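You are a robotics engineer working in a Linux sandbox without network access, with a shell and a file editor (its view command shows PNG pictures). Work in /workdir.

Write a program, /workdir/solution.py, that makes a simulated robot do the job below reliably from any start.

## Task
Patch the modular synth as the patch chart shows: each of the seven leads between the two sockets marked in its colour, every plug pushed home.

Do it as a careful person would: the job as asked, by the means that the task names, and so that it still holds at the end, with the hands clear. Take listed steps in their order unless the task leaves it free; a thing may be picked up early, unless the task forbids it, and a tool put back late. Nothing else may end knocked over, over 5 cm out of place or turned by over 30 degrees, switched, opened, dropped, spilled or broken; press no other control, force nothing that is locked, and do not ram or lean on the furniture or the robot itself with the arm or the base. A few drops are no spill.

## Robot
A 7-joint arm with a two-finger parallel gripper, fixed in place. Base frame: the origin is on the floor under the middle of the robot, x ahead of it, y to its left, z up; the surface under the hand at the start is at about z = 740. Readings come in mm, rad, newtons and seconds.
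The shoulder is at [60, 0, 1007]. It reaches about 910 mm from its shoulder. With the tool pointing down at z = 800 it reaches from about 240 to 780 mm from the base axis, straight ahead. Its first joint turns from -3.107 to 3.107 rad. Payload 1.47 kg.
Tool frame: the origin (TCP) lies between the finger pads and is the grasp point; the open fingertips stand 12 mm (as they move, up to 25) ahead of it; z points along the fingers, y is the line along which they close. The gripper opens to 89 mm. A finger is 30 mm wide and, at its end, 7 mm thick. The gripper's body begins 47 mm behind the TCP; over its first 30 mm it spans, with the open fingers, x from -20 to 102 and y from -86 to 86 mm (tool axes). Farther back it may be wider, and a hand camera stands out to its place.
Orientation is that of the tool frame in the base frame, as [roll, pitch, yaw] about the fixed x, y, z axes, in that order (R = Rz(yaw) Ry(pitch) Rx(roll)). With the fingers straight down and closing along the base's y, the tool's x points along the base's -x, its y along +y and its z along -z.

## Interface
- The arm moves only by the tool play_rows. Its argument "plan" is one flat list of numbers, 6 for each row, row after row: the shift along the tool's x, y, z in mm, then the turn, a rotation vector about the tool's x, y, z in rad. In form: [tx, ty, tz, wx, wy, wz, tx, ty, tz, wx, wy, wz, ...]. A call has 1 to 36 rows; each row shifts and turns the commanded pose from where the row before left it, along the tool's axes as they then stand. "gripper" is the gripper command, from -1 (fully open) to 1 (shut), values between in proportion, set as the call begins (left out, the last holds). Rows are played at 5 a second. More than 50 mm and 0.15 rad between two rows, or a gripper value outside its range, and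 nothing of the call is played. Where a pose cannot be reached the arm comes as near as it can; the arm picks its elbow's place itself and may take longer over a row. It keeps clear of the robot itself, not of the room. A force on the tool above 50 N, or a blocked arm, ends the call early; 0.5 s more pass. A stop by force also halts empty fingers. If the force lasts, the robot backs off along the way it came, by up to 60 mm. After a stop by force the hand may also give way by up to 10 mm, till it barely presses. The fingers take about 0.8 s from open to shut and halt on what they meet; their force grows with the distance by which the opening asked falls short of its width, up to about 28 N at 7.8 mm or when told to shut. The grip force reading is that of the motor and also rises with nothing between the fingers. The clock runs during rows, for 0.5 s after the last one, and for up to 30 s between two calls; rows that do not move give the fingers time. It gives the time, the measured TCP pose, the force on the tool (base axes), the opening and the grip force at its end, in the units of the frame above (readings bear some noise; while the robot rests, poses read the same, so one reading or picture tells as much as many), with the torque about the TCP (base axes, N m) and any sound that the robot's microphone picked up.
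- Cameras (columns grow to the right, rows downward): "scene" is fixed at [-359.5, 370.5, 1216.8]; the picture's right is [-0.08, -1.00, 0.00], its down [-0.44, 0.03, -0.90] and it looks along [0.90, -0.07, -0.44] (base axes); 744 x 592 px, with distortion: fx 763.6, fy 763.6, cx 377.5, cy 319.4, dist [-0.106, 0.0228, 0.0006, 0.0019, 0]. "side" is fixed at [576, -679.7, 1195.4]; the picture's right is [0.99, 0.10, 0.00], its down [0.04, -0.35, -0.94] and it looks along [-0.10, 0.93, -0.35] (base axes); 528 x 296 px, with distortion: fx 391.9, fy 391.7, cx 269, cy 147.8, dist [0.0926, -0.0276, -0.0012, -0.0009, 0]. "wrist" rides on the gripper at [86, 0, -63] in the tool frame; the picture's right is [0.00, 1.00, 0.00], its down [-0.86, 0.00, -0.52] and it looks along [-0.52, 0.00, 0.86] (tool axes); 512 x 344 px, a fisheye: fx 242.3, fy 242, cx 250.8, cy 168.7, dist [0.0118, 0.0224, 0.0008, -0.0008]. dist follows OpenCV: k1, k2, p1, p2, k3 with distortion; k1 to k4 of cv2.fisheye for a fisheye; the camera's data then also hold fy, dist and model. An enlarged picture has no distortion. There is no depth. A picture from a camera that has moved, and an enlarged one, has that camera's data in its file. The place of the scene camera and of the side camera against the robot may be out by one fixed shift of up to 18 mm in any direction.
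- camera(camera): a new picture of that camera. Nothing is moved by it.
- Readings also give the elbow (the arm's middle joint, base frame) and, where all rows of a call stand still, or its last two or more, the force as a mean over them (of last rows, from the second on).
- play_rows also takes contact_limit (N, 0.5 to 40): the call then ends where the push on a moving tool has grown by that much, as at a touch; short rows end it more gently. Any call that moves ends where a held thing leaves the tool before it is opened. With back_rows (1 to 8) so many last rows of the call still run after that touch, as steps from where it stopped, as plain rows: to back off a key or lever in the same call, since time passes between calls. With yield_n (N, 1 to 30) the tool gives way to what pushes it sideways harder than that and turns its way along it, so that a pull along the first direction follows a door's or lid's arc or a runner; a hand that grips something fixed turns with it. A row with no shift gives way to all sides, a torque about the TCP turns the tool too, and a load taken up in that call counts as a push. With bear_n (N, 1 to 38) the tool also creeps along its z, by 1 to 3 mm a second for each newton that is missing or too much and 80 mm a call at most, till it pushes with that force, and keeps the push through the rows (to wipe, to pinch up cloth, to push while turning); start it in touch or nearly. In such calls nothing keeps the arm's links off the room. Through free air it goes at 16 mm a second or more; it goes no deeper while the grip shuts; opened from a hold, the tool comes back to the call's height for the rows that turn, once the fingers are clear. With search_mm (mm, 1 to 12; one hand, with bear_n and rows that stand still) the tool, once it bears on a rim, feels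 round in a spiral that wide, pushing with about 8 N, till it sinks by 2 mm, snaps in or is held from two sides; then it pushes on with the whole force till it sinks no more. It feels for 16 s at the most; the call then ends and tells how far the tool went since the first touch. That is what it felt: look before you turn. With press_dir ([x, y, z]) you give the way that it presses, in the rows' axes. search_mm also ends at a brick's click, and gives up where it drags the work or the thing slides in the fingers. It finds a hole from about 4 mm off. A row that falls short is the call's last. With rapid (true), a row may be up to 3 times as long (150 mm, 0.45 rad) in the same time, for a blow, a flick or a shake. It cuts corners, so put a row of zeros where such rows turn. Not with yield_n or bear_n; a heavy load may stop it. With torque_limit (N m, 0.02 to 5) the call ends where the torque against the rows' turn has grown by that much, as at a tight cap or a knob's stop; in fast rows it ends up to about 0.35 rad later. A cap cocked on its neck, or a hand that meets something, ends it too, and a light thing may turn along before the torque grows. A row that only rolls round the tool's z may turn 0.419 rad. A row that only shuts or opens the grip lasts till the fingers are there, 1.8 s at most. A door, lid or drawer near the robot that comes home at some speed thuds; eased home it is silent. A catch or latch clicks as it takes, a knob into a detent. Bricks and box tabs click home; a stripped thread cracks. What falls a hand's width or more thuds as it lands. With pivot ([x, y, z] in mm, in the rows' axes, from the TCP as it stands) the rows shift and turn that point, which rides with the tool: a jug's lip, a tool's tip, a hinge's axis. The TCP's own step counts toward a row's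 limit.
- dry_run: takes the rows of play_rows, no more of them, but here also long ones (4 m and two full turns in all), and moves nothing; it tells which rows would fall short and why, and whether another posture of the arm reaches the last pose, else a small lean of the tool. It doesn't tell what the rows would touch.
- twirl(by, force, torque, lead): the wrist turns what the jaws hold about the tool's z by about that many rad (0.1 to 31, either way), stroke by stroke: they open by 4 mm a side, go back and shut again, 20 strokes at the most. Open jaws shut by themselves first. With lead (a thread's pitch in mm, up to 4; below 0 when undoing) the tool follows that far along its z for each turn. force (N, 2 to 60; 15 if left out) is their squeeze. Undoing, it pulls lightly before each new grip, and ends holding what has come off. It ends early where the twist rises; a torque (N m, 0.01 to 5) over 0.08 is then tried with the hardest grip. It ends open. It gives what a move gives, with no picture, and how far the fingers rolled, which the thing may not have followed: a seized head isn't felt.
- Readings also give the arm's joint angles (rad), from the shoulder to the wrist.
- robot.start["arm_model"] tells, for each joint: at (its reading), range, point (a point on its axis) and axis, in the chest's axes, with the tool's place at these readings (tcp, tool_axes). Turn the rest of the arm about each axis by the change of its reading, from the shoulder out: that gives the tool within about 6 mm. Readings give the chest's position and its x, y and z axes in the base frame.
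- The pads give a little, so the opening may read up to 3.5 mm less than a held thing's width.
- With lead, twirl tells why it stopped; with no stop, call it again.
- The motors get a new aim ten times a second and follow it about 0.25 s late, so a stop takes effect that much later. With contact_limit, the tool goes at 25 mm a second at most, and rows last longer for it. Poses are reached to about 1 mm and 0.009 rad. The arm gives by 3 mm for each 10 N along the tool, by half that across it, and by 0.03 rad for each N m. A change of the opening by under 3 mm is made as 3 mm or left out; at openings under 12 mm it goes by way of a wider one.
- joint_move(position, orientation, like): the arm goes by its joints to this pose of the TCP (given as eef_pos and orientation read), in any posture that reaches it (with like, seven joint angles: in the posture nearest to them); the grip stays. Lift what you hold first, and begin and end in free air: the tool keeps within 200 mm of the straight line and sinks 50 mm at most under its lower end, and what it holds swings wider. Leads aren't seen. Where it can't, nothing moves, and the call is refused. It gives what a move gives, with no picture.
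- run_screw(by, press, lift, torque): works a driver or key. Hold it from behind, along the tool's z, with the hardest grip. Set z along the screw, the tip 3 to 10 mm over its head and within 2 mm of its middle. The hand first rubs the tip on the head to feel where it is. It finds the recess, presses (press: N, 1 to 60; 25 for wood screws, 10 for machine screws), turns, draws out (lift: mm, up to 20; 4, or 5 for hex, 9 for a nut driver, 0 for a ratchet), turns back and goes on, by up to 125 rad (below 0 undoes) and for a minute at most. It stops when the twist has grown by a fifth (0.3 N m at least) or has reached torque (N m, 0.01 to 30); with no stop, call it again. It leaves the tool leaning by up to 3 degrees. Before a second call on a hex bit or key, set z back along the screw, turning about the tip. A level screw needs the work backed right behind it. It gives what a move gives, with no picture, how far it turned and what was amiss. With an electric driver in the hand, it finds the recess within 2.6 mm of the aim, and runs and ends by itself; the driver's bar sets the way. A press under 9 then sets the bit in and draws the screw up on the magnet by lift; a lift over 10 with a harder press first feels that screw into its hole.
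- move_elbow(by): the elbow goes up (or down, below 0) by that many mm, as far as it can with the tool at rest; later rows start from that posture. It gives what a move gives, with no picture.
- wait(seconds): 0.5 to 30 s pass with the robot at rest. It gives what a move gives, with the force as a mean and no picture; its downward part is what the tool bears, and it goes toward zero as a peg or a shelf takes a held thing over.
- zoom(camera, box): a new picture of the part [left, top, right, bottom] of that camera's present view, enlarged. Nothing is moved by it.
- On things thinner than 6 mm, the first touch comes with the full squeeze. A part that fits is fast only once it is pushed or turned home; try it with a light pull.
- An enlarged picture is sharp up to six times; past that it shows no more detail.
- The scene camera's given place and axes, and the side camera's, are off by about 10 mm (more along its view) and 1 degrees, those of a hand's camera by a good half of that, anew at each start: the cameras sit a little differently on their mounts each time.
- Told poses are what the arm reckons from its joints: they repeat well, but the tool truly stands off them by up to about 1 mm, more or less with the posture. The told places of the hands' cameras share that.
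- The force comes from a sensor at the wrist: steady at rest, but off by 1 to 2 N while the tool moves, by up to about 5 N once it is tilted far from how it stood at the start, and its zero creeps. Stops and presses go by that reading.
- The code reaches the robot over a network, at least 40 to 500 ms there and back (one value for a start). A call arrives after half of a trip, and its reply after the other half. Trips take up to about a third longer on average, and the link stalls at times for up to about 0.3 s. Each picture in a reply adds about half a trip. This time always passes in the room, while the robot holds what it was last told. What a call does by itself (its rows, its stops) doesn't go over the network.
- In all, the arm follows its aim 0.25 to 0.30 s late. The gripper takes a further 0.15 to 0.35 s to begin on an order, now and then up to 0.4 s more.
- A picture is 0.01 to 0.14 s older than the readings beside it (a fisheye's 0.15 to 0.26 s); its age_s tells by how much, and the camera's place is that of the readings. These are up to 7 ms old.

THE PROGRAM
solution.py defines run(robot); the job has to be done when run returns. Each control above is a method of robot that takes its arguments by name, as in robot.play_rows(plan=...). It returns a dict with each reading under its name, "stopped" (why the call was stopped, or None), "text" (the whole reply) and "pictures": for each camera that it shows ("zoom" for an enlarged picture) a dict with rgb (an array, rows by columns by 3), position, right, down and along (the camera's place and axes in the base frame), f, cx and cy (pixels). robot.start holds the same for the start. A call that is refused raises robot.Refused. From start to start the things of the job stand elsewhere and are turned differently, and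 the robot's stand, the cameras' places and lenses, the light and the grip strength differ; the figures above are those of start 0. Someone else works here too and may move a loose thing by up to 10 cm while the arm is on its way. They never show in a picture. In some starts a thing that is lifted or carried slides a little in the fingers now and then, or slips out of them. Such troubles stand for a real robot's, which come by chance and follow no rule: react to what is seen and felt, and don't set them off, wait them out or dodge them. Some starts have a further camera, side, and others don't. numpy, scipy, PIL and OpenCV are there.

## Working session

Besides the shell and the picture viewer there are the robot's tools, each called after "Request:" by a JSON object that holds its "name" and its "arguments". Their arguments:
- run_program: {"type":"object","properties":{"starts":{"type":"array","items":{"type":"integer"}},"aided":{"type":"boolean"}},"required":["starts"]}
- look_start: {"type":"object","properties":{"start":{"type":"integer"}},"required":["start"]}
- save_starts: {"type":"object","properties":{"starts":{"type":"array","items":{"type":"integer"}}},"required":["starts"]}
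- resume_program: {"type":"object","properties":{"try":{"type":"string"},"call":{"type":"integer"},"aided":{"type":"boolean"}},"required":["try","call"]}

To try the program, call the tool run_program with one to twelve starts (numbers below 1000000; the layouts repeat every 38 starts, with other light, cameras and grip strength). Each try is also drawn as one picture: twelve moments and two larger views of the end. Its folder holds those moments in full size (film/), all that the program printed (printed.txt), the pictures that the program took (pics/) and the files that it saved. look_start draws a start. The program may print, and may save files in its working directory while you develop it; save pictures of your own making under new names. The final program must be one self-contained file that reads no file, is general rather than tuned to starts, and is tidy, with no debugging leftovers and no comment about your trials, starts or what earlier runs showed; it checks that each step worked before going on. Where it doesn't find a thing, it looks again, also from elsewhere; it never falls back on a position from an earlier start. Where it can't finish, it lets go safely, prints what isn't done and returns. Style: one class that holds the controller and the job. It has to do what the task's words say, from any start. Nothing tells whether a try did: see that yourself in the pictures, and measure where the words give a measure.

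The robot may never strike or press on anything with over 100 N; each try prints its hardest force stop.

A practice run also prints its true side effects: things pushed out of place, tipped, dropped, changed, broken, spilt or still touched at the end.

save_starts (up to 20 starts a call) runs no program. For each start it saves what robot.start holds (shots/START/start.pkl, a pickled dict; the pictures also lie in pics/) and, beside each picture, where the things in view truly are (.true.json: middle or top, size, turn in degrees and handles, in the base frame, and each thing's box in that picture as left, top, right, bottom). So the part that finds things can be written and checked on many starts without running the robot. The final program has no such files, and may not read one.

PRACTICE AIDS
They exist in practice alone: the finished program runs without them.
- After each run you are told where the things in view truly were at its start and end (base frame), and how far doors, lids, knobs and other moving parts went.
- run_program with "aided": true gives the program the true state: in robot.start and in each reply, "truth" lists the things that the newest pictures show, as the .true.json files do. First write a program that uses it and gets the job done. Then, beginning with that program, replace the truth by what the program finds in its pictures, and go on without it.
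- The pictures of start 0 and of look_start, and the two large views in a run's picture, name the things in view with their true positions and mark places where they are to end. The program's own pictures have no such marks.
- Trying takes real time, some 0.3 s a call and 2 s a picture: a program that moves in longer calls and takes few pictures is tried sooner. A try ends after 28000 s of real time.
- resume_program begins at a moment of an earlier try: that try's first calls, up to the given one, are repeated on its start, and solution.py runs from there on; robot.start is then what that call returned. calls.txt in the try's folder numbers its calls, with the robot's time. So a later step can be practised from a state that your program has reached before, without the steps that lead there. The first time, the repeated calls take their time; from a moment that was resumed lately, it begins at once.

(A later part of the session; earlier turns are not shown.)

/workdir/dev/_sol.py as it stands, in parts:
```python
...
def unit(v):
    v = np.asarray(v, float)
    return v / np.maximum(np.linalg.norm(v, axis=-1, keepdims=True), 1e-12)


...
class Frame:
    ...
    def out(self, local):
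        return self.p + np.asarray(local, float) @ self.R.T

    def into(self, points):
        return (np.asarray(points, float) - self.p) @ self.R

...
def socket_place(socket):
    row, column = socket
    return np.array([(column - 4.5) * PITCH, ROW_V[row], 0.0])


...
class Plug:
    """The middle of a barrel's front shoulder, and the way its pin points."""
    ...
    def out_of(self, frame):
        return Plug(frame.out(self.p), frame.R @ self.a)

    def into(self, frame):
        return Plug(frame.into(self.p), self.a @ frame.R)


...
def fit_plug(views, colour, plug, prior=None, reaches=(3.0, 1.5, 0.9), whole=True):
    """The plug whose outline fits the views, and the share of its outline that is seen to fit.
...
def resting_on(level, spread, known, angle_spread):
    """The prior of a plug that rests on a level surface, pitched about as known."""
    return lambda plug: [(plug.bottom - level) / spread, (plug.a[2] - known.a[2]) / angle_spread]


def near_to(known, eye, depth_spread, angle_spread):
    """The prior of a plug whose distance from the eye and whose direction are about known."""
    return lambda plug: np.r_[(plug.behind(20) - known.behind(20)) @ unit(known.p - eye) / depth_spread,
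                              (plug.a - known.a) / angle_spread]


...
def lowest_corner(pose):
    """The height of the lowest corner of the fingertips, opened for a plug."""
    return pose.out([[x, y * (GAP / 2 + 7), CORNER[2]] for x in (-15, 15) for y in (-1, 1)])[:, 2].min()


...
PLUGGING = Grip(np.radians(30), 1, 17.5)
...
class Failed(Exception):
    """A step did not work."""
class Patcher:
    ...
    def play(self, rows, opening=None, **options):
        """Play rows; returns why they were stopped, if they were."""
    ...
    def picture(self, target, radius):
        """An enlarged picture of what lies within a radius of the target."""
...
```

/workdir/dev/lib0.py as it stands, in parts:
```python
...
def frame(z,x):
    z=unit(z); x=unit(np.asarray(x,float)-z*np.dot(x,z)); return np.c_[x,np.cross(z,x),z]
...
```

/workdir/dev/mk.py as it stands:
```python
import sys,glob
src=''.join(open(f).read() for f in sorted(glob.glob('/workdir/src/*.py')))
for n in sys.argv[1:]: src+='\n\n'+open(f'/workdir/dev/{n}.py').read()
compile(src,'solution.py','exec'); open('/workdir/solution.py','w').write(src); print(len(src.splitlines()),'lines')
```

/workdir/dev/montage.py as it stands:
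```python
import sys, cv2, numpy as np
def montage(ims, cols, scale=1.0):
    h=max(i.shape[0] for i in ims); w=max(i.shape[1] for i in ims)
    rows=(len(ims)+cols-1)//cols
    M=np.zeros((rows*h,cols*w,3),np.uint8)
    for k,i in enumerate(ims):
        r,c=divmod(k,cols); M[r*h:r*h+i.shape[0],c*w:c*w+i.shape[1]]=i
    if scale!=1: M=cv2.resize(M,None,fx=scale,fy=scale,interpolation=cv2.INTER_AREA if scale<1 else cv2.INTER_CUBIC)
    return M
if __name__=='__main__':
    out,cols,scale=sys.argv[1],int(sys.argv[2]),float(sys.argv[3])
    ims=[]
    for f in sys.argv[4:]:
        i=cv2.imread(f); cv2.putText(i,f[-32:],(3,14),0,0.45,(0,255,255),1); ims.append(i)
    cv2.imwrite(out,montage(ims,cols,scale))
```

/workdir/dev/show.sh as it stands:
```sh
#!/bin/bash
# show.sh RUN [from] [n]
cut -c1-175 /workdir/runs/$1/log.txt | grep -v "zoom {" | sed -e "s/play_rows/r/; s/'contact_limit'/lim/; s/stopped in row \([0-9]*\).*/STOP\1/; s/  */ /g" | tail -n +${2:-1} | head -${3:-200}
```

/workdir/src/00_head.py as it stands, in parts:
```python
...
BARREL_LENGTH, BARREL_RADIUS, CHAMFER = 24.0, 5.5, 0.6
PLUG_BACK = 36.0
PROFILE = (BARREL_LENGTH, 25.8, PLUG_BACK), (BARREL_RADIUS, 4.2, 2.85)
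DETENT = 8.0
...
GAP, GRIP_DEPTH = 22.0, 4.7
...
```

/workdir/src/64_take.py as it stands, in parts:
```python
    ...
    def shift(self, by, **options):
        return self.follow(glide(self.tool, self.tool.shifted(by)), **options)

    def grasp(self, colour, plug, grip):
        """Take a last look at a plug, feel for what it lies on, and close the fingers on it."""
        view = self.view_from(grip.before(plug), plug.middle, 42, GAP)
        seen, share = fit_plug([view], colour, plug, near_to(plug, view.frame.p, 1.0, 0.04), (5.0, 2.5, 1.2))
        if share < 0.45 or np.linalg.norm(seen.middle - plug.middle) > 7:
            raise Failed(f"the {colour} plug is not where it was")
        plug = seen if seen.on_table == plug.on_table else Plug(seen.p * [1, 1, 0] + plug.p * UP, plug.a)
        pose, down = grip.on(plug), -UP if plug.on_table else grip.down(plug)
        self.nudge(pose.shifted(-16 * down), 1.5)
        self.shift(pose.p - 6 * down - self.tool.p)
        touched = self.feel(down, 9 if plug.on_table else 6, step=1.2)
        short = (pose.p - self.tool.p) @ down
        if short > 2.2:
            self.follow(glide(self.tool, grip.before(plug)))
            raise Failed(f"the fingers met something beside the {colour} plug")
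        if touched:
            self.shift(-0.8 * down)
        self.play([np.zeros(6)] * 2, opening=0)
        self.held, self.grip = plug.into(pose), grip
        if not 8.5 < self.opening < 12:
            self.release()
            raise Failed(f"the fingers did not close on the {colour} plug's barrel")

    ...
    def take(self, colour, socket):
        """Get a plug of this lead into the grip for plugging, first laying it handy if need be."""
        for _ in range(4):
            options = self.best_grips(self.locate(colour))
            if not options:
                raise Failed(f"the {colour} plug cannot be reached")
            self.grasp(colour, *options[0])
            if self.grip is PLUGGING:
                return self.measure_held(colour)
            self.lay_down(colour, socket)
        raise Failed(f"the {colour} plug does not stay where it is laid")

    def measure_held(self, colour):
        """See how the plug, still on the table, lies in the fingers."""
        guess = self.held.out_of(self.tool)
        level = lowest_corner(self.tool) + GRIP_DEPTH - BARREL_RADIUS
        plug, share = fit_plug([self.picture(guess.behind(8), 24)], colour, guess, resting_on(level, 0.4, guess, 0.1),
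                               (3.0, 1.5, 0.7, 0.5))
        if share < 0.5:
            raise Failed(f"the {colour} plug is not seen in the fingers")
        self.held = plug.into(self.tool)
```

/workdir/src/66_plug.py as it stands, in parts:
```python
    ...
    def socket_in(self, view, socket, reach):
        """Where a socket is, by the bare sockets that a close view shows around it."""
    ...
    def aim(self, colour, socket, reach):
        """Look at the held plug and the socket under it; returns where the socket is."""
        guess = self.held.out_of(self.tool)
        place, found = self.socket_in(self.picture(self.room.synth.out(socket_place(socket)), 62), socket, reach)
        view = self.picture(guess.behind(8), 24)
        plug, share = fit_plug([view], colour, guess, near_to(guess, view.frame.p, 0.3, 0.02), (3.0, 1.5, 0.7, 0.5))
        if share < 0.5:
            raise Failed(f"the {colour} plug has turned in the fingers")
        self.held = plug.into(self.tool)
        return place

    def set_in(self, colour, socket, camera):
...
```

```bash
cd /workdir; python3 - <<'E'
s=open('src/00_head.py').read()
s=s.replace("(BARREL_LENGTH, 25.8, PLUG_BACK), (BARREL_RADIUS, 4.2, 2.85)","(BARREL_LENGTH, 26.0, PLUG_BACK), (BARREL_RADIUS, 4.05, 2.8)")
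open('src/00_head.py','w').write(s)
s=open('src/64_take.py').read()
s=s.replace('''            self.shift(-0.8 * down)
        self.play([np.zeros(6)] * 2, opening=0)
        self.held, self.grip = plug.into(pose), grip
''','''            self.shift(-0.7 * down, still=2 * (grip is PLUGGING))
        plug = plug.into(pose)
        if grip is PLUGGING:
            guess = plug.out_of(self.tool)
            level = lowest_corner(self.tool) + GRIP_DEPTH - BARREL_RADIUS
            seen, share = fit_plug([self.picture(guess.middle, 30)], colour, guess,
                                   resting_on(level, 0.4, guess, 0.06), (3.5, 1.5, 0.7, 0.5))
            if share > 0.6:
                plug = seen.into(self.tool)
        self.play([np.zeros(6)] * 2, opening=0)
        self.held, self.grip = Plug(plug.p * [1, 0, 1], unit(plug.a * [1, 0, 1])), grip
''')
s=s.replace("                return self.measure_held(colour)\n","                return self.check_held(colour)\n")
a=s.index("    def measure_held")
s=s[:a]+'''    def check_held(self, colour):
        """See where the front of the held plug is now; the pads hide the rest."""
        guess = self.held.out_of(self.tool)
        view = self.picture(guess.p, 20)
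        plug, share = fit_plug([view], colour, guess, near_to(guess, view.frame.p, 0.12, 0.006),
                               (3.5, 1.2, 0.6), whole=False)
        if share < 0.6:
            raise Failed(f"the {colour} plug has shifted in the fingers")
        self.held = plug.into(self.tool)
'''
open('src/64_take.py','w').write(s)
s=open('src/66_plug.py').read()
a=s.index("        guess = self.held.out_of(self.tool)\n        place, found"); b=s.index("        return place\n")
s=s[:a]+'''        place, found = self.socket_in(self.picture(self.room.synth.out(socket_place(socket)), 62), socket, reach)
        self.check_held(colour)
'''+s[b:]
open('src/66_plug.py','w').write(s)
E
sed -i 's/measure_held/check_held/g' dev/rec.py; python3 dev/mk.py rec e7
```

```text
1582 lines
```

Request:
{"name": "resume_program", "arguments": {"try": "014_start0", "call": 23}}

```text
start 0: the program ran to its end; ended at 131 s after 53 calls; force stops 0; side effects: mod purple lead a is still touched; picture: runs/017_start0/film.png
truly, at the start (base frame, mm): red patch lead middle [283.0, 505.0, 742.0]; red patch plug middle [331.0, 419.0, 745.0], turned -135.0 degrees; red patch plug middle [364.0, 448.0, 745.0], turned -135.0 degrees; yellow patch lead middle [489.0, -21.0, 742.0]; yellow patch plug middle [442.0, 67.0, 745.0], turned -162.0 degrees; yellow patch plug middle [485.0, 79.0, 745.0], turned -162.0 degrees; purple patch lead middle [802.0, -9.0, 742.0]; purple patch plug middle [735.0, 65.0, 745.0], turned -148.0 degrees; purple patch plug middle [773.0, 86.0, 745.0], turned -147.0 degrees; blue patch lead middle [153.0, 332.0, 742.0]; blue patch plug middle [233.0, 273.0, 745.0], turned -111.0 degrees; blue patch plug middle [250.0, 314.0, 745.0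], turned -111.0 degrees; green patch lead middle [442.0, 588.0, 742.0]; green patch plug middle [495.0, 503.0, 745.0], turned -132.0 degrees; green patch plug middle [526.0, 534.0, 745.0], turned -132.0 degrees; orange patch lead middle [719.0, -47.0, 742.0]
truly, at the end (base frame, mm): red patch lead middle [283.0, 505.0, 742.0]; red patch plug middle [331.0, 419.0, 745.0], turned -135.0 degrees; red patch plug middle [364.0, 448.0, 745.0], turned -135.0 degrees; yellow patch lead middle [488.0, -20.0, 743.0]; yellow patch plug middle [442.0, 67.0, 746.0], turned 16.0 degrees; yellow patch plug middle [482.0, 81.0, 745.0], turned -166.0 degrees; purple patch lead middle [409.0, 279.0, 798.0]; purple patch plug middle [394.0, 344.0, 827.0], turned 49.0 degrees; purple patch plug middle [463.0, 157.0, 746.0], turned 24.0 degrees; blue patch lead middle [153.0, 332.0, 742.0]; blue patch plug middle [233.0, 273.0, 745.0], turned -111.0 degrees; blue patch plug middle [250.0, 314.0, 745.0], turned -111.0 degrees; green patch lead middle [442.0, 588.0, 742.0]; green patch plug middle [495.0, 503.0, 745.0], turned -132.0 degrees; green patch plug middle [526.0, 534.0, 745.0], turned -132.0 degrees; orange patch lead middle [719.0, -47.0, 742.0]
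on.py", line 1449, in set_in
    place = self.aim(colour, socket, 5)
  File "solution.py", line 1563, in g
    try: r=f(*a,**k)
           ~^^^^^^^^
  File "solution.py", line 1442, in aim
    self.check_held(colour)
    ~~~~~~~~~~~~~~~^^^^^^^^
  File "solution.py", line 1563, in g
    try: r=f(*a,**k)
           ~^^^^^^^^
  File "solution.py", line 1375, in check_held
    raise Failed(f"the {colour} plug has shifted in the fingers")
<run_path>.Failed: the purple plug has shifted in the fingers
```

```bash
cd /workdir; dev/show.sh 017_start0 38; python3 dev/montage.py dev/out/m.png 4 0.8 $(ls runs/017_start0/d_*.jpg | tail -2) $(ls runs/017_start0/pics/*zoom.png | tail -8 | sed -n '1,2p;5,8p')
```

```text
 [50 t=92.8] r 5 p=[250.5, 157.6, 1119.4] F=[-0.5, 0.6, -1.1] w=22.1 q=[0.6, -1.0, 0.0, 2.4, 0.0, 1.5, 2.2] 
 [51 t=95.2] joint_move 0 p=[275.7, 115.2, 911.8] F=[1.2, -1.6, 1.5] w=22.1 q=[-0.4, -0.3, 0.8, 2.4, 0.1, 1.5, 0.9] 
 [52 t=97.7] joint_move 0 p=[240.9, 156.7, 906.0] F=[2.3, -2.1, 1.3] w=22.1 q=[-1.4, 0.3, 1.7, 2.4, 0.3, 1.5, -0.3] 
 [53 t=100.0] joint_move 0 p=[268.4, 114.1, 1120.5] F=[1.0, -0.3, -0.4] w=22.1 q=[-2.4, 1.0, 2.4, 2.5, 0.4, 1.5, -1.5] 
 [54 t=102.8] r 10 p=[356.3, 149.8, 801.3] F=[1.0, -0.1, -0.7] w=22.1 q=[-1.4, 0.7, 1.2, 2.6, 0.4, 0.8, -2.3] 
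< fit_plug [Plug([335.96 214.55 744.64],[-0.29 0.95 -0.09]),1.00]
 [56 t=104.9] r 3 p=[344.4, 184.7, 782.5] F=[1.2, -0.3, -0.5] w=22.1 q=[-1.2, 0.8, 1.2, 2.6, 0.4, 0.6, -2.3] 
 [57 t=105.9] r 1 p=[345.4, 184.7, 773.7] F=[1.2, -0.2, -0.6] w=22.1 q=[-1.2, 0.8, 1.2, 2.6, 0.4, 0.6, -2.3] 
 [58 t=108.5] r 8 {lim: 3.0} p=[345.7, 185.5, 766.4] F=[1.1, -0.5, -0.2] w=22.1 q=[-1.2, 0.8, 1.1, 2.6, 0.4, 0.6, -2.3] STOP8
 [59 t=109.9] r 3 p=[345.5, 185.5, 767.5] F=[1.1, -0.2, -0.4] w=22.1 q=[-1.2, 0.8, 1.1, 2.6, 0.4, 0.6, -2.3] 
< fit_plug [Plug([336.04 214.31 745.07],[-0.29 0.95 -0.09]),1.00]
 [61 t=112.4] r 2 {'gripper': 1.0} p=[345.6, 185.5, 767.5] F=[1.1, -0.3, -0.5] w=9.9 q=[-1.2, 0.8, 1.1, 2.6, 0.4, 0.6, -2.3] 
> check_held purple
< fit_plug [Plug([336.95 214.55 744.94],[-0.29 0.95 -0.1 ]),0.69]
< check_held None held Plug([-2.53 0.38 37.69],[0.46 0. 0.89])
> camera_for [1,0]
< camera_for -2.29
> bring purple [1,0] -2.29
 [64 t=114.7] r 2 p=[345.3, 184.8, 827.4] F=[1.1, -0.3, -0.8] w=9.9 q=[-1.4, 0.7, 1.4, 2.7, 0.4, 0.7, -2.2] 
> hoist 300.00
 [65 t=117.2] r 8 p=[336.1, 210.5, 1066.5] F=[-0.1, -0.1, -0.3] w=9.9 q=[-1.9, 0.5, 2.7, 2.2, -0.2, 1.4, -1.0] 
 [67 t=119.6] r 5 p=[362.6, 195.6, 1067.6] F=[-0.1, -0.2, -0.5] w=9.9 q=[-1.8, 0.5, 2.6, 2.1, -0.3, 1.4, -1.6] 
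 [68 t=121.3] r 4 p=[360.5, 194.3, 1026.8] F=[0.1, -0.3, -0.3] w=9.9 q=[-1.8, 0.5, 2.5, 2.3, -0.3, 1.3, -1.6] 
 [69 t=122.8] r 3 p=[271.3, 238.2, 941.6] F=[0.6, 0.0, -0.2] w=9.9 q=[-1.8, 0.6, 2.7, 2.6, -0.3, 1.1, -1.3] 
 [70 t=126.8] r 15 p=[383.2, 330.5, 886.7] F=[-0.4, 0.8, -1.5] w=9.9 q=[-1.4, 0.2, 2.1, 2.6, -0.6, 0.2, -2.8] 
> set_in purple [1,0] -2.29
> aim purple [1,0] 15
> socket_in V [1,0] 15
< socket_in [[395.43 345.32 793.16],[(0, 0), (0, 1), (1, 0), (1, 1)]]
> check_held purple
< fit_plug [Plug([396.02 345.64 855.39],[ 0. -0.01 -1. ]),0.75]
< check_held None held Plug([-3.58 0.44 36.89],[ 0.46 -0. 0.89])
< aim [395.43 345.32 793.16] held Plug([-3.58 0.44 36.89],[ 0.46 -0. 0.89])
 [74 t=130.1] r 3 p=[382.2, 330.0, 847.5] F=[-0.2, 0.6, -1.5] w=9.9 q=[-0.7, 0.1, 1.5, 2.6, -0.2, 0.0, -3.0] 
> aim purple [1,0] 5
> socket_in V [1,0] 5
< socket_in [[395.23 344.94 793.21],[(0, 0), (1, 0), (1, 1)]]
> check_held purple
< fit_plug [Plug([394.77 345.17 815.75],[-0.01 -0. -1. ]),0.56]
! check_held Failed: the purple plug has shifted in the fingers
! aim Failed: the purple plug has shifted in the fingers
! set_in Failed: the purple plug has shifted in the fingers
! plug_in Failed: the purple plug has shifted in the fingers
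```

View /workdir/dev/out/m.png

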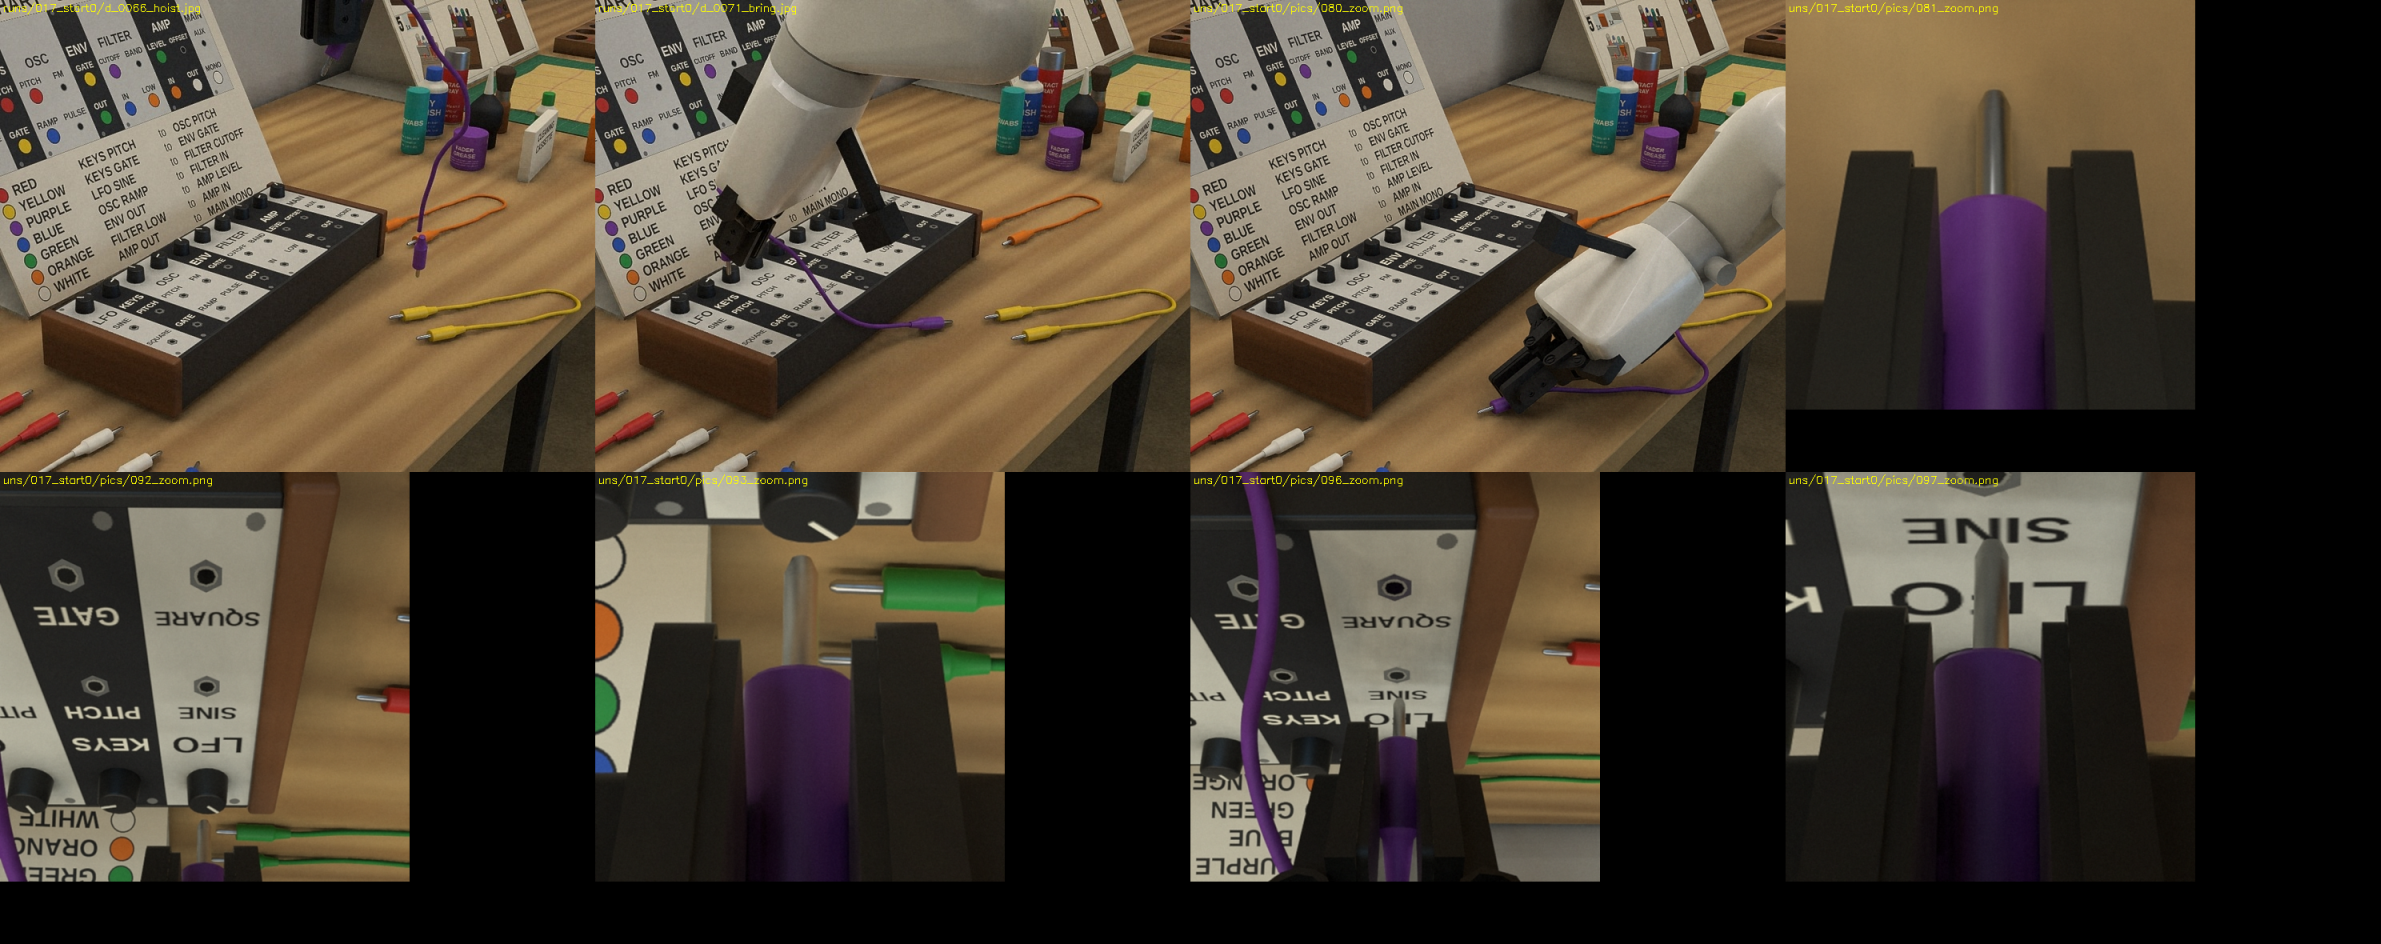

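```bash
cd /workdir; ls; ls src dev runs; wc -l src/*; cat src/00_head.py src/10_geom.py src/15_arm.py
```

```text
dev
pics
runs
shots
solution.py
src
start0
dev:
_sol.py
cal12.pkl
coarse.pkl
col.py
data.py
e1.py
e2.py
e3.py
e4.py
e5.py
e6.py
e7.py
geo.py
kin.py
lib0.py
load.py
mk.py
montage.py
out
rec.py
show.sh
t_cal.py
t_ch.py
t_ch0.py
t_coarse.py
t_col.py
t_gr.py
t_kin.py
t_pl.py
t_pl2.py
t_pl3.py
t_pl4.py

runs:
003_start0
004_start0
005_start0
006_start0
007_start0
008_start0
009_start0
010_start0
011_start0
012_start0
012_start1
012_start12
012_start9
013_start1
013_start12
013_start13
013_start16
013_start19
013_start22
013_start23
013_start24
013_start27
013_start5
013_start8
013_start9
014_start0
015_start0
016_start0
017_start0

src:
00_head.py
10_geom.py
15_arm.py
20_synth.py
25_chart.py
30_plugs.py
40_room.py
45_grips.py
60_job.py
62_find.py
64_take.py
66_plug.py
   53 src/00_head.py
  141 src/10_geom.py
   79 src/15_arm.py
  142 src/20_synth.py
   58 src/25_chart.py
  209 src/30_plugs.py
  121 src/40_room.py
   75 src/45_grips.py
  257 src/60_job.py
   70 src/62_find.py
  171 src/64_take.py
  114 src/66_plug.py
 1490 total
"""Patch a modular synth as its patch chart shows.

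A lying plug is taken by a corner of the finger pads with the hand leaning back over its cord,
so that it stands upright once the hand has swung a quarter turn.  It is set into its socket,
gripped anew and pushed until it snaps.  Lengths are in mm, angles in rad, forces in N.
"""
from dataclasses import dataclass, replace

import cv2
import numpy as np
from scipy import ndimage, optimize
from scipy.spatial.transform import Rotation

UP = np.array([0.0, 0.0, 1.0])
TABLE = 740.0

# The synth, in its own frame: u along the rows, v toward the knobs, origin amid the sockets.
PANEL_HEIGHT = 52.0
PITCH = 35.0
ROW_V = (-19.5, 19.5)
LIGHT_COLUMNS = (0, 2, 3, 5, 6, 9)
PANEL_V = (-36.8, 91.7)
CASE_U, CASE_V = 188.0, (-43.0, 98.0)
KNOB_V = 72.5
SOCKETS = [(row, column) for row in range(2) for column in range(10)]

# The chart, in its own frame: amid the sockets of its drawing, x to the right, y up along it.
CHART_SCALE, CHART_HEIGHT, CHART_LEAN = 1.114, 152.5, np.radians(30)
CHART_BOX = ((-216, -178, -12), (216, 134, 3))

# Colours of the leads and of what lies behind them, as shares of the light modules' colour.
COLOURS = {"red": (0.9, 0.24, 0.22), "yellow": (1.1, 0.93, 0.22), "purple": (0.63, 0.35, 0.85),
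           "blue": (0.25, 0.42, 0.88), "green": (0.27, 0.69, 0.36), "orange": (1.12, 0.6, 0.22),
           "white": (1.15, 1.14, 1.12)}
WOOD, CHEEK, BLACK = (0.88, 0.72, 0.5), (0.5, 0.31, 0.19), (0.2, 0.2, 0.21)

# A plug, along its axis from the barrel's front shoulder.
PIN_LENGTH = 14.0
BARREL_LENGTH, BARREL_RADIUS, CHAMFER = 24.0, 5.5, 0.6
PLUG_BACK = 36.0
PROFILE = (BARREL_LENGTH, 26.0, PLUG_BACK), (BARREL_RADIUS, 4.05, 2.8)
DETENT = 8.0

# A lead: how high it is held to hang free, and how far apart the backs of its plugs may be taken.
HANGING_LEVEL, HANGING_UPRIGHT, TETHER = 345.0, 300.0, 215.0

# The hand: the rear corner of the fingertips in the tool frame.
CORNER = np.array([-15.0, 0.0, 25.5])
LINK_RADIUS = 58.0
GAP, GRIP_DEPTH = 22.0, 4.7

# Beyond this far to the synth's side, things up to this height may stand; behind it is the wall.
WORK_U, WORK_V, UNKNOWN_HEIGHT = 400.0, 330.0, 170.0


# ---------------------------------------------------------------- geometry

def unit(v):
    v = np.asarray(v, float)
    return v / np.maximum(np.linalg.norm(v, axis=-1, keepdims=True), 1e-12)


def turn(vector):
    """Rotation matrix of a rotation vector."""
    return cv2.Rodrigues(np.asarray(vector, float))[0]


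def turn_between(a, b):
    """Rotation vector, in base axes, that takes orientation a to b."""
    return Rotation.from_matrix(b @ a.T).as_rotvec()


def axes(z, x):
    """Orientation with this z axis and its x axis nearest to x."""
    z = unit(z)
    x = unit(x - z * np.dot(x, z))
    return np.column_stack([x, np.cross(z, x), z])


def heading(angle):
    return np.array([np.cos(angle), np.sin(angle), 0.0])


def bearing_of(direction):
    return np.arctan2(direction[1], direction[0])


def wrapped(angle):
    return (angle + np.pi) % (2 * np.pi) - np.pi


def softened(errors):
    """Errors, in spreads, with the large ones made to count less."""
    return errors / (1 + (errors / 2) ** 2) ** 0.35


def stance(R):
    """An orientation of the hand as its swing from pointing down (x, y) and its camera's heading."""
    side = np.cross(-UP, R[:, 2])
    swing = unit(side) * np.arctan2(np.linalg.norm(side), -R[2, 2])
    return np.array([swing[0], swing[1], bearing_of(turn(-swing) @ R[:, 0])])


def from_stance(values):
    return turn([values[0], values[1], 0.0]) @ axes(-UP, heading(values[2]))


def leaning(camera, lean):
    """Orientation with the camera at this heading and the fingers leaning that far toward it."""
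    ahead = heading(camera)
    return axes(ahead * np.sin(lean) - UP * np.cos(lean), ahead)


@dataclass
class Frame:
    """A place and orientation in the base frame."""
    p: np.ndarray
    R: np.ndarray

    def out(self, local):
        return self.p + np.asarray(local, float) @ self.R.T

    def into(self, points):
        return (np.asarray(points, float) - self.p) @ self.R

    def shifted(self, by):
        return Frame(self.p + by, self.R)


def upright(x, y, z, yaw):
    return Frame(np.array([x, y, z], float), axes(UP, heading(yaw)))


def socket_place(socket):
    row, column = socket
    return np.array([(column - 4.5) * PITCH, ROW_V[row], 0.0])


@dataclass
class View:
    """A picture with its camera (axes: right, down, along) and its likeness to each lead's colour."""
    rgb: np.ndarray
    frame: Frame
    focal: np.ndarray
    centre: np.ndarray
    dist: np.ndarray = None
    fisheye: bool = False
    likes: dict = None

    @classmethod
    def of(cls, picture):
        R = axes(picture["along"], np.asarray(picture["right"], float))
        return cls(np.asarray(picture["rgb"]), Frame(np.array(picture["position"], float), R),
                   np.array([picture["f"], picture.get("fy", picture["f"])]),
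                   np.array([picture["cx"], picture["cy"]]), picture.get("dist"),
                   picture.get("model") == "fisheye")

    def project(self, points):
        """Pixels of points; those behind the camera land far outside the picture."""
        q = self.frame.into(points)
        ahead = q[..., 2:] > 1.0
        xy = q[..., :2] / np.where(ahead, q[..., 2:], 1.0)
        if self.dist is not None:
            k = self.dist
            r = np.maximum(np.linalg.norm(xy, axis=-1, keepdims=True), 1e-9)
            if self.fisheye:
                t = np.arctan(r)
                xy = xy * t * (1 + k[0] * t ** 2 + k[1] * t ** 4 + k[2] * t ** 6 + k[3] * t ** 8) / r
            else:
                xy = xy * (1 + k[0] * r ** 2 + k[1] * r ** 4)
                ahead = ahead & (r < 1.2)
        return np.where(ahead, xy * self.focal + self.centre, -1e4)

    def rays(self, pixels):
        """Directions of the pixels of an enlarged picture."""
        xy = (np.asarray(pixels, float) - self.centre) / self.focal
        return unit(np.concatenate([xy, np.ones_like(xy[..., :1])], -1)) @ self.frame.R.T

    def holds(self, pixels, margin=0):
        height, width = self.rgb.shape[:2]
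        return ((pixels >= margin) & (pixels <= np.array([width, height]) - 1 - margin)).all(-1)

    def sample(self, points, image=None):
        """The picture's (or this image's) values at a 2-D array of points, and which are in view."""
        pixels = self.project(points).astype(np.float32)
        image = self.rgb.astype(np.float32) if image is None else image
        values = cv2.remap(image, pixels[..., 0], pixels[..., 1], cv2.INTER_LINEAR,
                           borderMode=cv2.BORDER_REPLICATE)
        return values, self.holds(pixels)


def plane_grid(frame, us, vs):
    u, v = np.meshgrid(us, vs)
    return frame.out(np.stack([u, v, np.zeros_like(u)], -1))


# ---------------------------------------------------------------- the arm's kinematics

@dataclass
class Chain:
    """The joints of the arm; its methods take a stack of postures."""
    at: np.ndarray
    limits: np.ndarray
    points: np.ndarray
    spins: np.ndarray
    tool: Frame

    @classmethod
    def of(cls, start):
        model, chest = start["arm_model"], np.array(start["chest position"])
        x, _, z = np.array(model["tool_axes"])
        return cls(np.array(model["at"]), np.array(model["range"]), np.array(model["point"]) + chest,
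                   unit(model["axis"]), Frame(np.array(model["tcp"]) + chest, axes(z, x)))

    def forward(self, q):
        """Place and orientation of the tool, and a point and the axis of each joint."""
        R, shift = np.tile(np.eye(3), (len(q), 1, 1)), np.zeros((len(q), 3))
        points, spins = [], []
        for point, spin, angle in zip(self.points, self.spins, (q - self.at).T):
            points.append(R @ point + shift)
            spins.append(R @ spin)
            R = R @ Rotation.from_rotvec(angle[:, None] * spin).as_matrix()
            shift = points[-1] - R @ point
        return R @ self.tool.p + shift, R @ self.tool.R, np.stack(points, 1), np.stack(spins, 1)

    def strain(self, q, swivel=1.0):
        """How awkward postures are, near a joint's end or with the elbow swung out; slope and bend of it."""
        margin = np.array([0.6, 0.4, 0.4, 0.4, 0.6, 0.4, 0.6])
        near = q - np.clip(q, self.limits[:, 0] + margin, self.limits[:, 1] - margin)
        over = q - np.clip(q, self.limits[:, 0] + 0.12, self.limits[:, 1] - 0.12)
        weight = swivel * np.array([0, 0.1, 0.15, 0, 0.1, 0, 0])
        return ((4 * near ** 2 + 200 * over ** 2 + weight * q ** 2).sum(1),
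                4 * near + 200 * over + weight * q, 4 * (near != 0) + 200 * (over != 0) + weight)

    def solve(self, p, R, q, steps, swivel):
        """Easy postures near q that put the tool at these poses, and whether they do."""
        for step in range(steps + 1):
            at, facing, points, spins = self.forward(q)
            error = np.hstack([(p - at) / 300,
                               Rotation.from_matrix(R @ facing.transpose(0, 2, 1)).as_rotvec()])
            if step == steps:
                return q, np.linalg.norm(error, axis=1) < 0.004
            J = np.concatenate([np.cross(spins, at[:, None] - points) / 300, spins], 2)
            _, slope, bend = self.strain(q, swivel)
            damping = bend + (0.6 if step < steps - 2 else 6.0)
            dq = np.linalg.solve(2e4 * J @ J.transpose(0, 2, 1) + damping[:, None] * np.eye(7),
                                 2e4 * J @ error[..., None] - slope[..., None])[..., 0]
            q = q + dq / np.maximum(1, np.abs(dq).max(1, keepdims=True) / 0.4)

    def postures(self, poses):
        """The easiest posture for each of these poses, and its strain (infinite if out of reach)."""
        p, R = np.array([pose.p for pose in poses]), np.array([pose.R for pose in poses])
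        bearing = np.arctan2(p[:, 1], p[:, 0] - self.points[0, 0])
        roll = wrapped(bearing - np.array([stance(r)[2] for r in R]))
        seeds = []
        for last in (roll, roll - 2 * np.pi * np.sign(roll)):
            seed = np.tile([0.0, 0.3, 0.0, 2.0, 0.0, 1.0, 0.0], (len(p), 1))
            seed[:, 0], seed[:, 6] = bearing, np.clip(last, -2.8, 2.8)
            seeds.append(seed)
        q, reached = self.solve(np.vstack([p, p]), np.vstack([R, R]), np.vstack(seeds), 40, 1.0)
        strain = np.where(reached, self.strain(q)[0], np.inf).reshape(2, -1)
        return q.reshape(2, -1, 7)[strain.argmin(0), np.arange(len(p))], strain.min(0)

    def follow(self, paths, q):
        """Postures along paths of equal length, from q on, and the worst strain of each path."""
        q = np.broadcast_to(q, (len(paths), 7))
        track, worst = [], np.zeros(len(paths))
        for poses in zip(*paths):
            q, reached = self.solve(np.array([pose.p for pose in poses]),
                                    np.array([pose.R for pose in poses]), q, 6, 0.0)
            worst = np.maximum(worst, np.where(reached, self.strain(q, 0.3)[0], np.inf))
            track.append(q)
        return np.stack(track, 1), worst
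```

```bash
cd /workdir; cat src/20_synth.py src/25_chart.py
```

```text
# ---------------------------------------------------------------- finding the synth

def shade(view):
    """+1 where the picture is light grey, -1 where it is black, 0 where it is coloured."""
    rgb = cv2.GaussianBlur(view.rgb.astype(np.float32), (0, 0), 0.8) + 4
    light = rgb.mean(-1)
    level = np.percentile(light, 90)
    pale = np.clip((rgb.min(-1) / rgb.max(-1) - 0.5) / 0.2, 0, 1)
    return (np.clip((light / level - 0.45) / 0.3, 0, 1) * pale
            - np.clip((0.5 - light / level) / 0.2, 0, 1)).astype(np.float32)


def stripes(u, v, v_range):
    """The modules' pattern of light (+1) and black (-1), 0 off the panel."""
    column = np.floor(u / PITCH + 5)
    inside = (column >= 0) & (column < 10) & (v > v_range[0]) & (v < v_range[1])
    return np.where(np.isin(column, LIGHT_COLUMNS), 0.8, -1.2) * inside


def stripe_scores(view, cell, xs, ys, yaws):
    """How well the panel's stripes fit the view, by yaw and place in the plane of the panel."""
    values, valid = view.sample(plane_grid(upright(0, 0, TABLE + PANEL_HEIGHT, 0), xs, ys), shade(view))
    seen = values * valid
    seen -= cv2.GaussianBlur(seen, (0, 0), 50 / cell)
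    dx, dy = np.meshgrid(*[np.arange(-int(205 / cell), int(205 / cell) + 1) * cell] * 2)
    scores = []
    for c, s in zip(np.cos(yaws), np.sin(yaws)):
        pattern = stripes(c * dx + s * dy, c * dy - s * dx, PANEL_V).astype(np.float32)
        scores.append(cv2.filter2D(seen, -1, pattern / np.abs(pattern).sum(), borderType=cv2.BORDER_CONSTANT))
    return np.array(scores)


def synth_candidates(views, count=3):
    """Likely frames of the synth within reach and facing the robot, best first."""
    cell, yaws = 5.0, np.radians(np.arange(-180, 180, 3))
    xs, ys = np.arange(-300, 1000, cell), np.arange(-1000, 1000, cell)
    total = 0
    for view in views:
        scores = stripe_scores(view, cell, xs, ys, yaws)
        total = total + 0.3 * scores + ndimage.maximum_filter(scores, (3, 7, 7))
    x, y = np.meshgrid(xs, ys)
    facing = np.cos(yaws)[:, None, None] * y - np.sin(yaws)[:, None, None] * x
    total[(facing < 200) | (np.hypot(x, y) > 820)] = -9
    found = []
    for _ in range(count):
        k, row, column = np.unravel_index(total.argmax(), total.shape)
        found.append(upright(xs[column], ys[row], TABLE + PANEL_HEIGHT, yaws[k]))
        total[:, np.hypot(x - xs[column], y - ys[row]) < 80] = -9
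    return found


def synth_near(view, guess, reach):
    """The frame within reach of a guess at which the stripes fit this view best, and the fit."""
    cell = 2.0
    yaws = np.arctan2(guess.R[1, 0], guess.R[0, 0]) + np.radians(np.arange(-6, 6.1, 0.75)) * reach / 30
    span = np.arange(-210 - reach, 211 + reach, cell)
    scores = stripe_scores(view, cell, guess.p[0] + span, guess.p[1] + span, yaws)
    scores[:, np.hypot(*np.meshgrid(span, span)) > reach] = -9
    k, row, column = np.unravel_index(scores.argmax(), scores.shape)
    return upright(guess.p[0] + span[column], guess.p[1] + span[row], guess.p[2], yaws[k]), scores.max()


def socket_middle(view, grey, place):
    """The middle of the bare socket near a place, about which it looks the same after half a turn."""
    cell = 0.25
    span = np.arange(-21, 22) * cell
    window = np.hypot(*np.meshgrid(span, span)) < 5.2
    for _ in range(6):
        patch, valid = view.sample(plane_grid(place, span, span), grey)
        patch = cv2.GaussianBlur(patch, (0, 0), 1.2)
        dv, du = np.gradient(patch + patch[::-1, ::-1], cell)
        odd = (patch - patch[::-1, ::-1])[window]
        step = np.linalg.lstsq(np.column_stack([du[window], dv[window]]), -odd, rcond=None)[0]
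        place = Frame(place.out(np.r_[np.clip(step, -0.4, 0.4), 0]), place.R)
    if valid.all() and odd.std() < 0.45 * patch[window].std() and np.abs(step).max() < 0.05:
        return place.p
    return None


def find_sockets(view, synth, reach, sockets=SOCKETS):
    """Pixels of the bare sockets that are seen, all shifted alike by up to reach from where expected."""
    cell, slack = 0.5, 1.0 + 0.12 * reach
    span = np.arange(-reach - 6, reach + 6.01, cell)
    r = np.hypot(*np.meshgrid(*[np.arange(-8, 9) * cell] * 2))
    hole, nut = r < 1.6, (r > 2.4) & (r < 3.6)
    kernel = (nut / nut.sum() - hole / hole.sum()).astype(np.float32)
    grey = np.sqrt(view.rgb.astype(np.float32).mean(-1))
    responses = {}
    for socket in sockets:
        patch, valid = view.sample(plane_grid(Frame(synth.out(socket_place(socket)), synth.R), span, span), grey)
        responses[socket] = np.clip(cv2.filter2D(patch, -1, kernel), 0, None) * valid
    u, v = np.meshgrid(span, span)
    votes = sum(cv2.GaussianBlur(np.minimum(response, 2), (0, 0), 0.6 * slack / cell)
                for response in responses.values())
    best = (votes * (np.hypot(u, v) <= reach)).argmax()
    nearby = np.hypot(u - u.flat[best], v - v.flat[best]) <= slack
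    found = {}
    for socket, response in responses.items():
        k = (response * nearby).argmax()
        if response.flat[k] * nearby.flat[k] > 0.7:
            guess = Frame(synth.out(socket_place(socket) + [u.flat[k], v.flat[k], 0]), synth.R)
            middle = socket_middle(view, grey, guess)
            if middle is not None:
                found[socket] = view.project(middle)
    return found


def mounted(view, mount):
    """The view with its camera's told place corrected by the error of its mount."""
    told = view.frame
    return replace(view, frame=Frame(told.out(mount[:3]), told.R @ turn(mount[3:])))


def unmounted(view, mount):
    R = view.frame.R @ turn(-mount[3:])
    return replace(view, frame=Frame(view.frame.p - R @ mount[:3], R))


def fit_synth(sightings, synth):
    """Synth frame, error of the camera's mount and misfit (mm) from (view, socket pixels) pairs."""
    start = np.r_[synth.p[:2], TABLE + PANEL_HEIGHT, bearing_of(synth.R[:, 0])]
    synth_spread = np.array([30, 30, 1.0, 0.1])
    mount_spread = np.array([5, 5, 5, 0.008, 0.008, 0.008])
    posture_spread = np.array([0.4, 0.4, 0.4, 0.001, 0.001, 0.001])
    data = [(view, np.array([socket_place(s) for s in found]), np.array(list(found.values())))
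            for view, found in sightings]

    def misfits(x):
        frame = upright(*(start + x[:4] * synth_spread))
        parts = []
        for k, (view, places, pixels) in enumerate(data):
            seen = mounted(view, x[4:10] * mount_spread + x[10 + 6 * k:16 + 6 * k] * posture_spread)
            points = frame.out(places)
            scale = seen.frame.into(points)[:, 2:] / seen.focal
            parts.append(((seen.project(points) - pixels) * scale).ravel())
        return np.concatenate(parts)

    x = optimize.least_squares(lambda x: np.r_[softened(misfits(x) / 0.08), x],
                               np.zeros(10 + 6 * len(data)), max_nfev=60).x
    return upright(*(start + x[:4] * synth_spread)), x[4:10] * mount_spread, np.median(np.abs(misfits(x)))


# ---------------------------------------------------------------- reading the chart

def chart_frame(synth, u, v, yaw, height=CHART_HEIGHT, lean=CHART_LEAN):
    right = turn(UP * yaw) @ synth.R[:, 0]
    return Frame(synth.out([u, v, height - PANEL_HEIGHT]),
                 axes(np.cross(right, UP) * np.cos(lean) + UP * np.sin(lean), right))


def find_chart(view, synth):
    """The frame of the chart behind the synth, and how well its drawing fits (up to 1)."""
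    grey = cv2.GaussianBlur(np.log(view.rgb.astype(np.float32).mean(-1) + 20), (0, 0), 1.2)
    cell = 4.0
    us, vs, wide = np.arange(-184, 185, cell), np.arange(-48, 97, cell), np.arange(-520, 521, cell)
    drawing = np.minimum(stripes(*np.meshgrid(us, vs), PANEL_V), 0).astype(np.float32)
    best = -1, None
    for yaw in np.radians(np.arange(-36, 37, 4)):
        for v in np.arange(150, 360, 12):
            frame = chart_frame(synth, 0, v, yaw)
            strip = view.sample(plane_grid(frame, wide * CHART_SCALE, vs * CHART_SCALE), grey)[0]
            fits = cv2.matchTemplate(strip, drawing, cv2.TM_CCOEFF_NORMED)[0]
            along = (wide[fits.argmax()] - us[0]) * CHART_SCALE
            if fits.max() > best[0]:
                best = fits.max(), (along * np.cos(yaw), v + along * np.sin(yaw), yaw, CHART_HEIGHT, CHART_LEAN)

    def misfit(x):
        frame = chart_frame(synth, *(best[1] + x * [8, 8, 0.04, 5, 0.03]))
        seen = view.sample(plane_grid(frame, us * CHART_SCALE, vs * CHART_SCALE), grey)[0]
        return 0.002 * (x[3:] ** 2).sum() - np.corrcoef(seen.ravel(), drawing.ravel())[0, 1]

    fit = optimize.minimize(misfit, np.zeros(5), method="Nelder-Mead",
                            options={"initial_simplex": np.vstack([np.zeros(5), np.eye(5)]), "xatol": 0.03})
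    return chart_frame(synth, *(best[1] + fit.x * [8, 8, 0.04, 5, 0.03])), -fit.fun


def patch_colour(view, frame, place, half):
    span = np.linspace(-half, half, 7)
    values, valid = view.sample(plane_grid(Frame(frame.out(place), frame.R), span, span))
    return np.median(values.reshape(-1, 3), 0) if valid.all() else np.full(3, np.nan)


def light_grey(view, frame, scale=1.0):
    """The colour of the light modules, on the synth or on its drawing."""
    places = [socket_place((0, column)) + [side, 0, 0] for column in LIGHT_COLUMNS for side in (-12, 12)]
    return np.nanmedian([patch_colour(view, frame, place * scale, 2) for place in places], 0)


def read_chart(view, chart):
    """The sockets marked in each colour."""
    grey = light_grey(view, chart, CHART_SCALE)
    marked = {}
    for socket in SOCKETS:
        colour = patch_colour(view, chart, socket_place(socket) * CHART_SCALE, 2) / grey
        if colour.max() > 0.5:
            name = max(COLOURS, key=lambda name: unit(COLOURS[name]) @ unit(colour))
            marked.setdefault(name, []).append(socket)
    return marked
```

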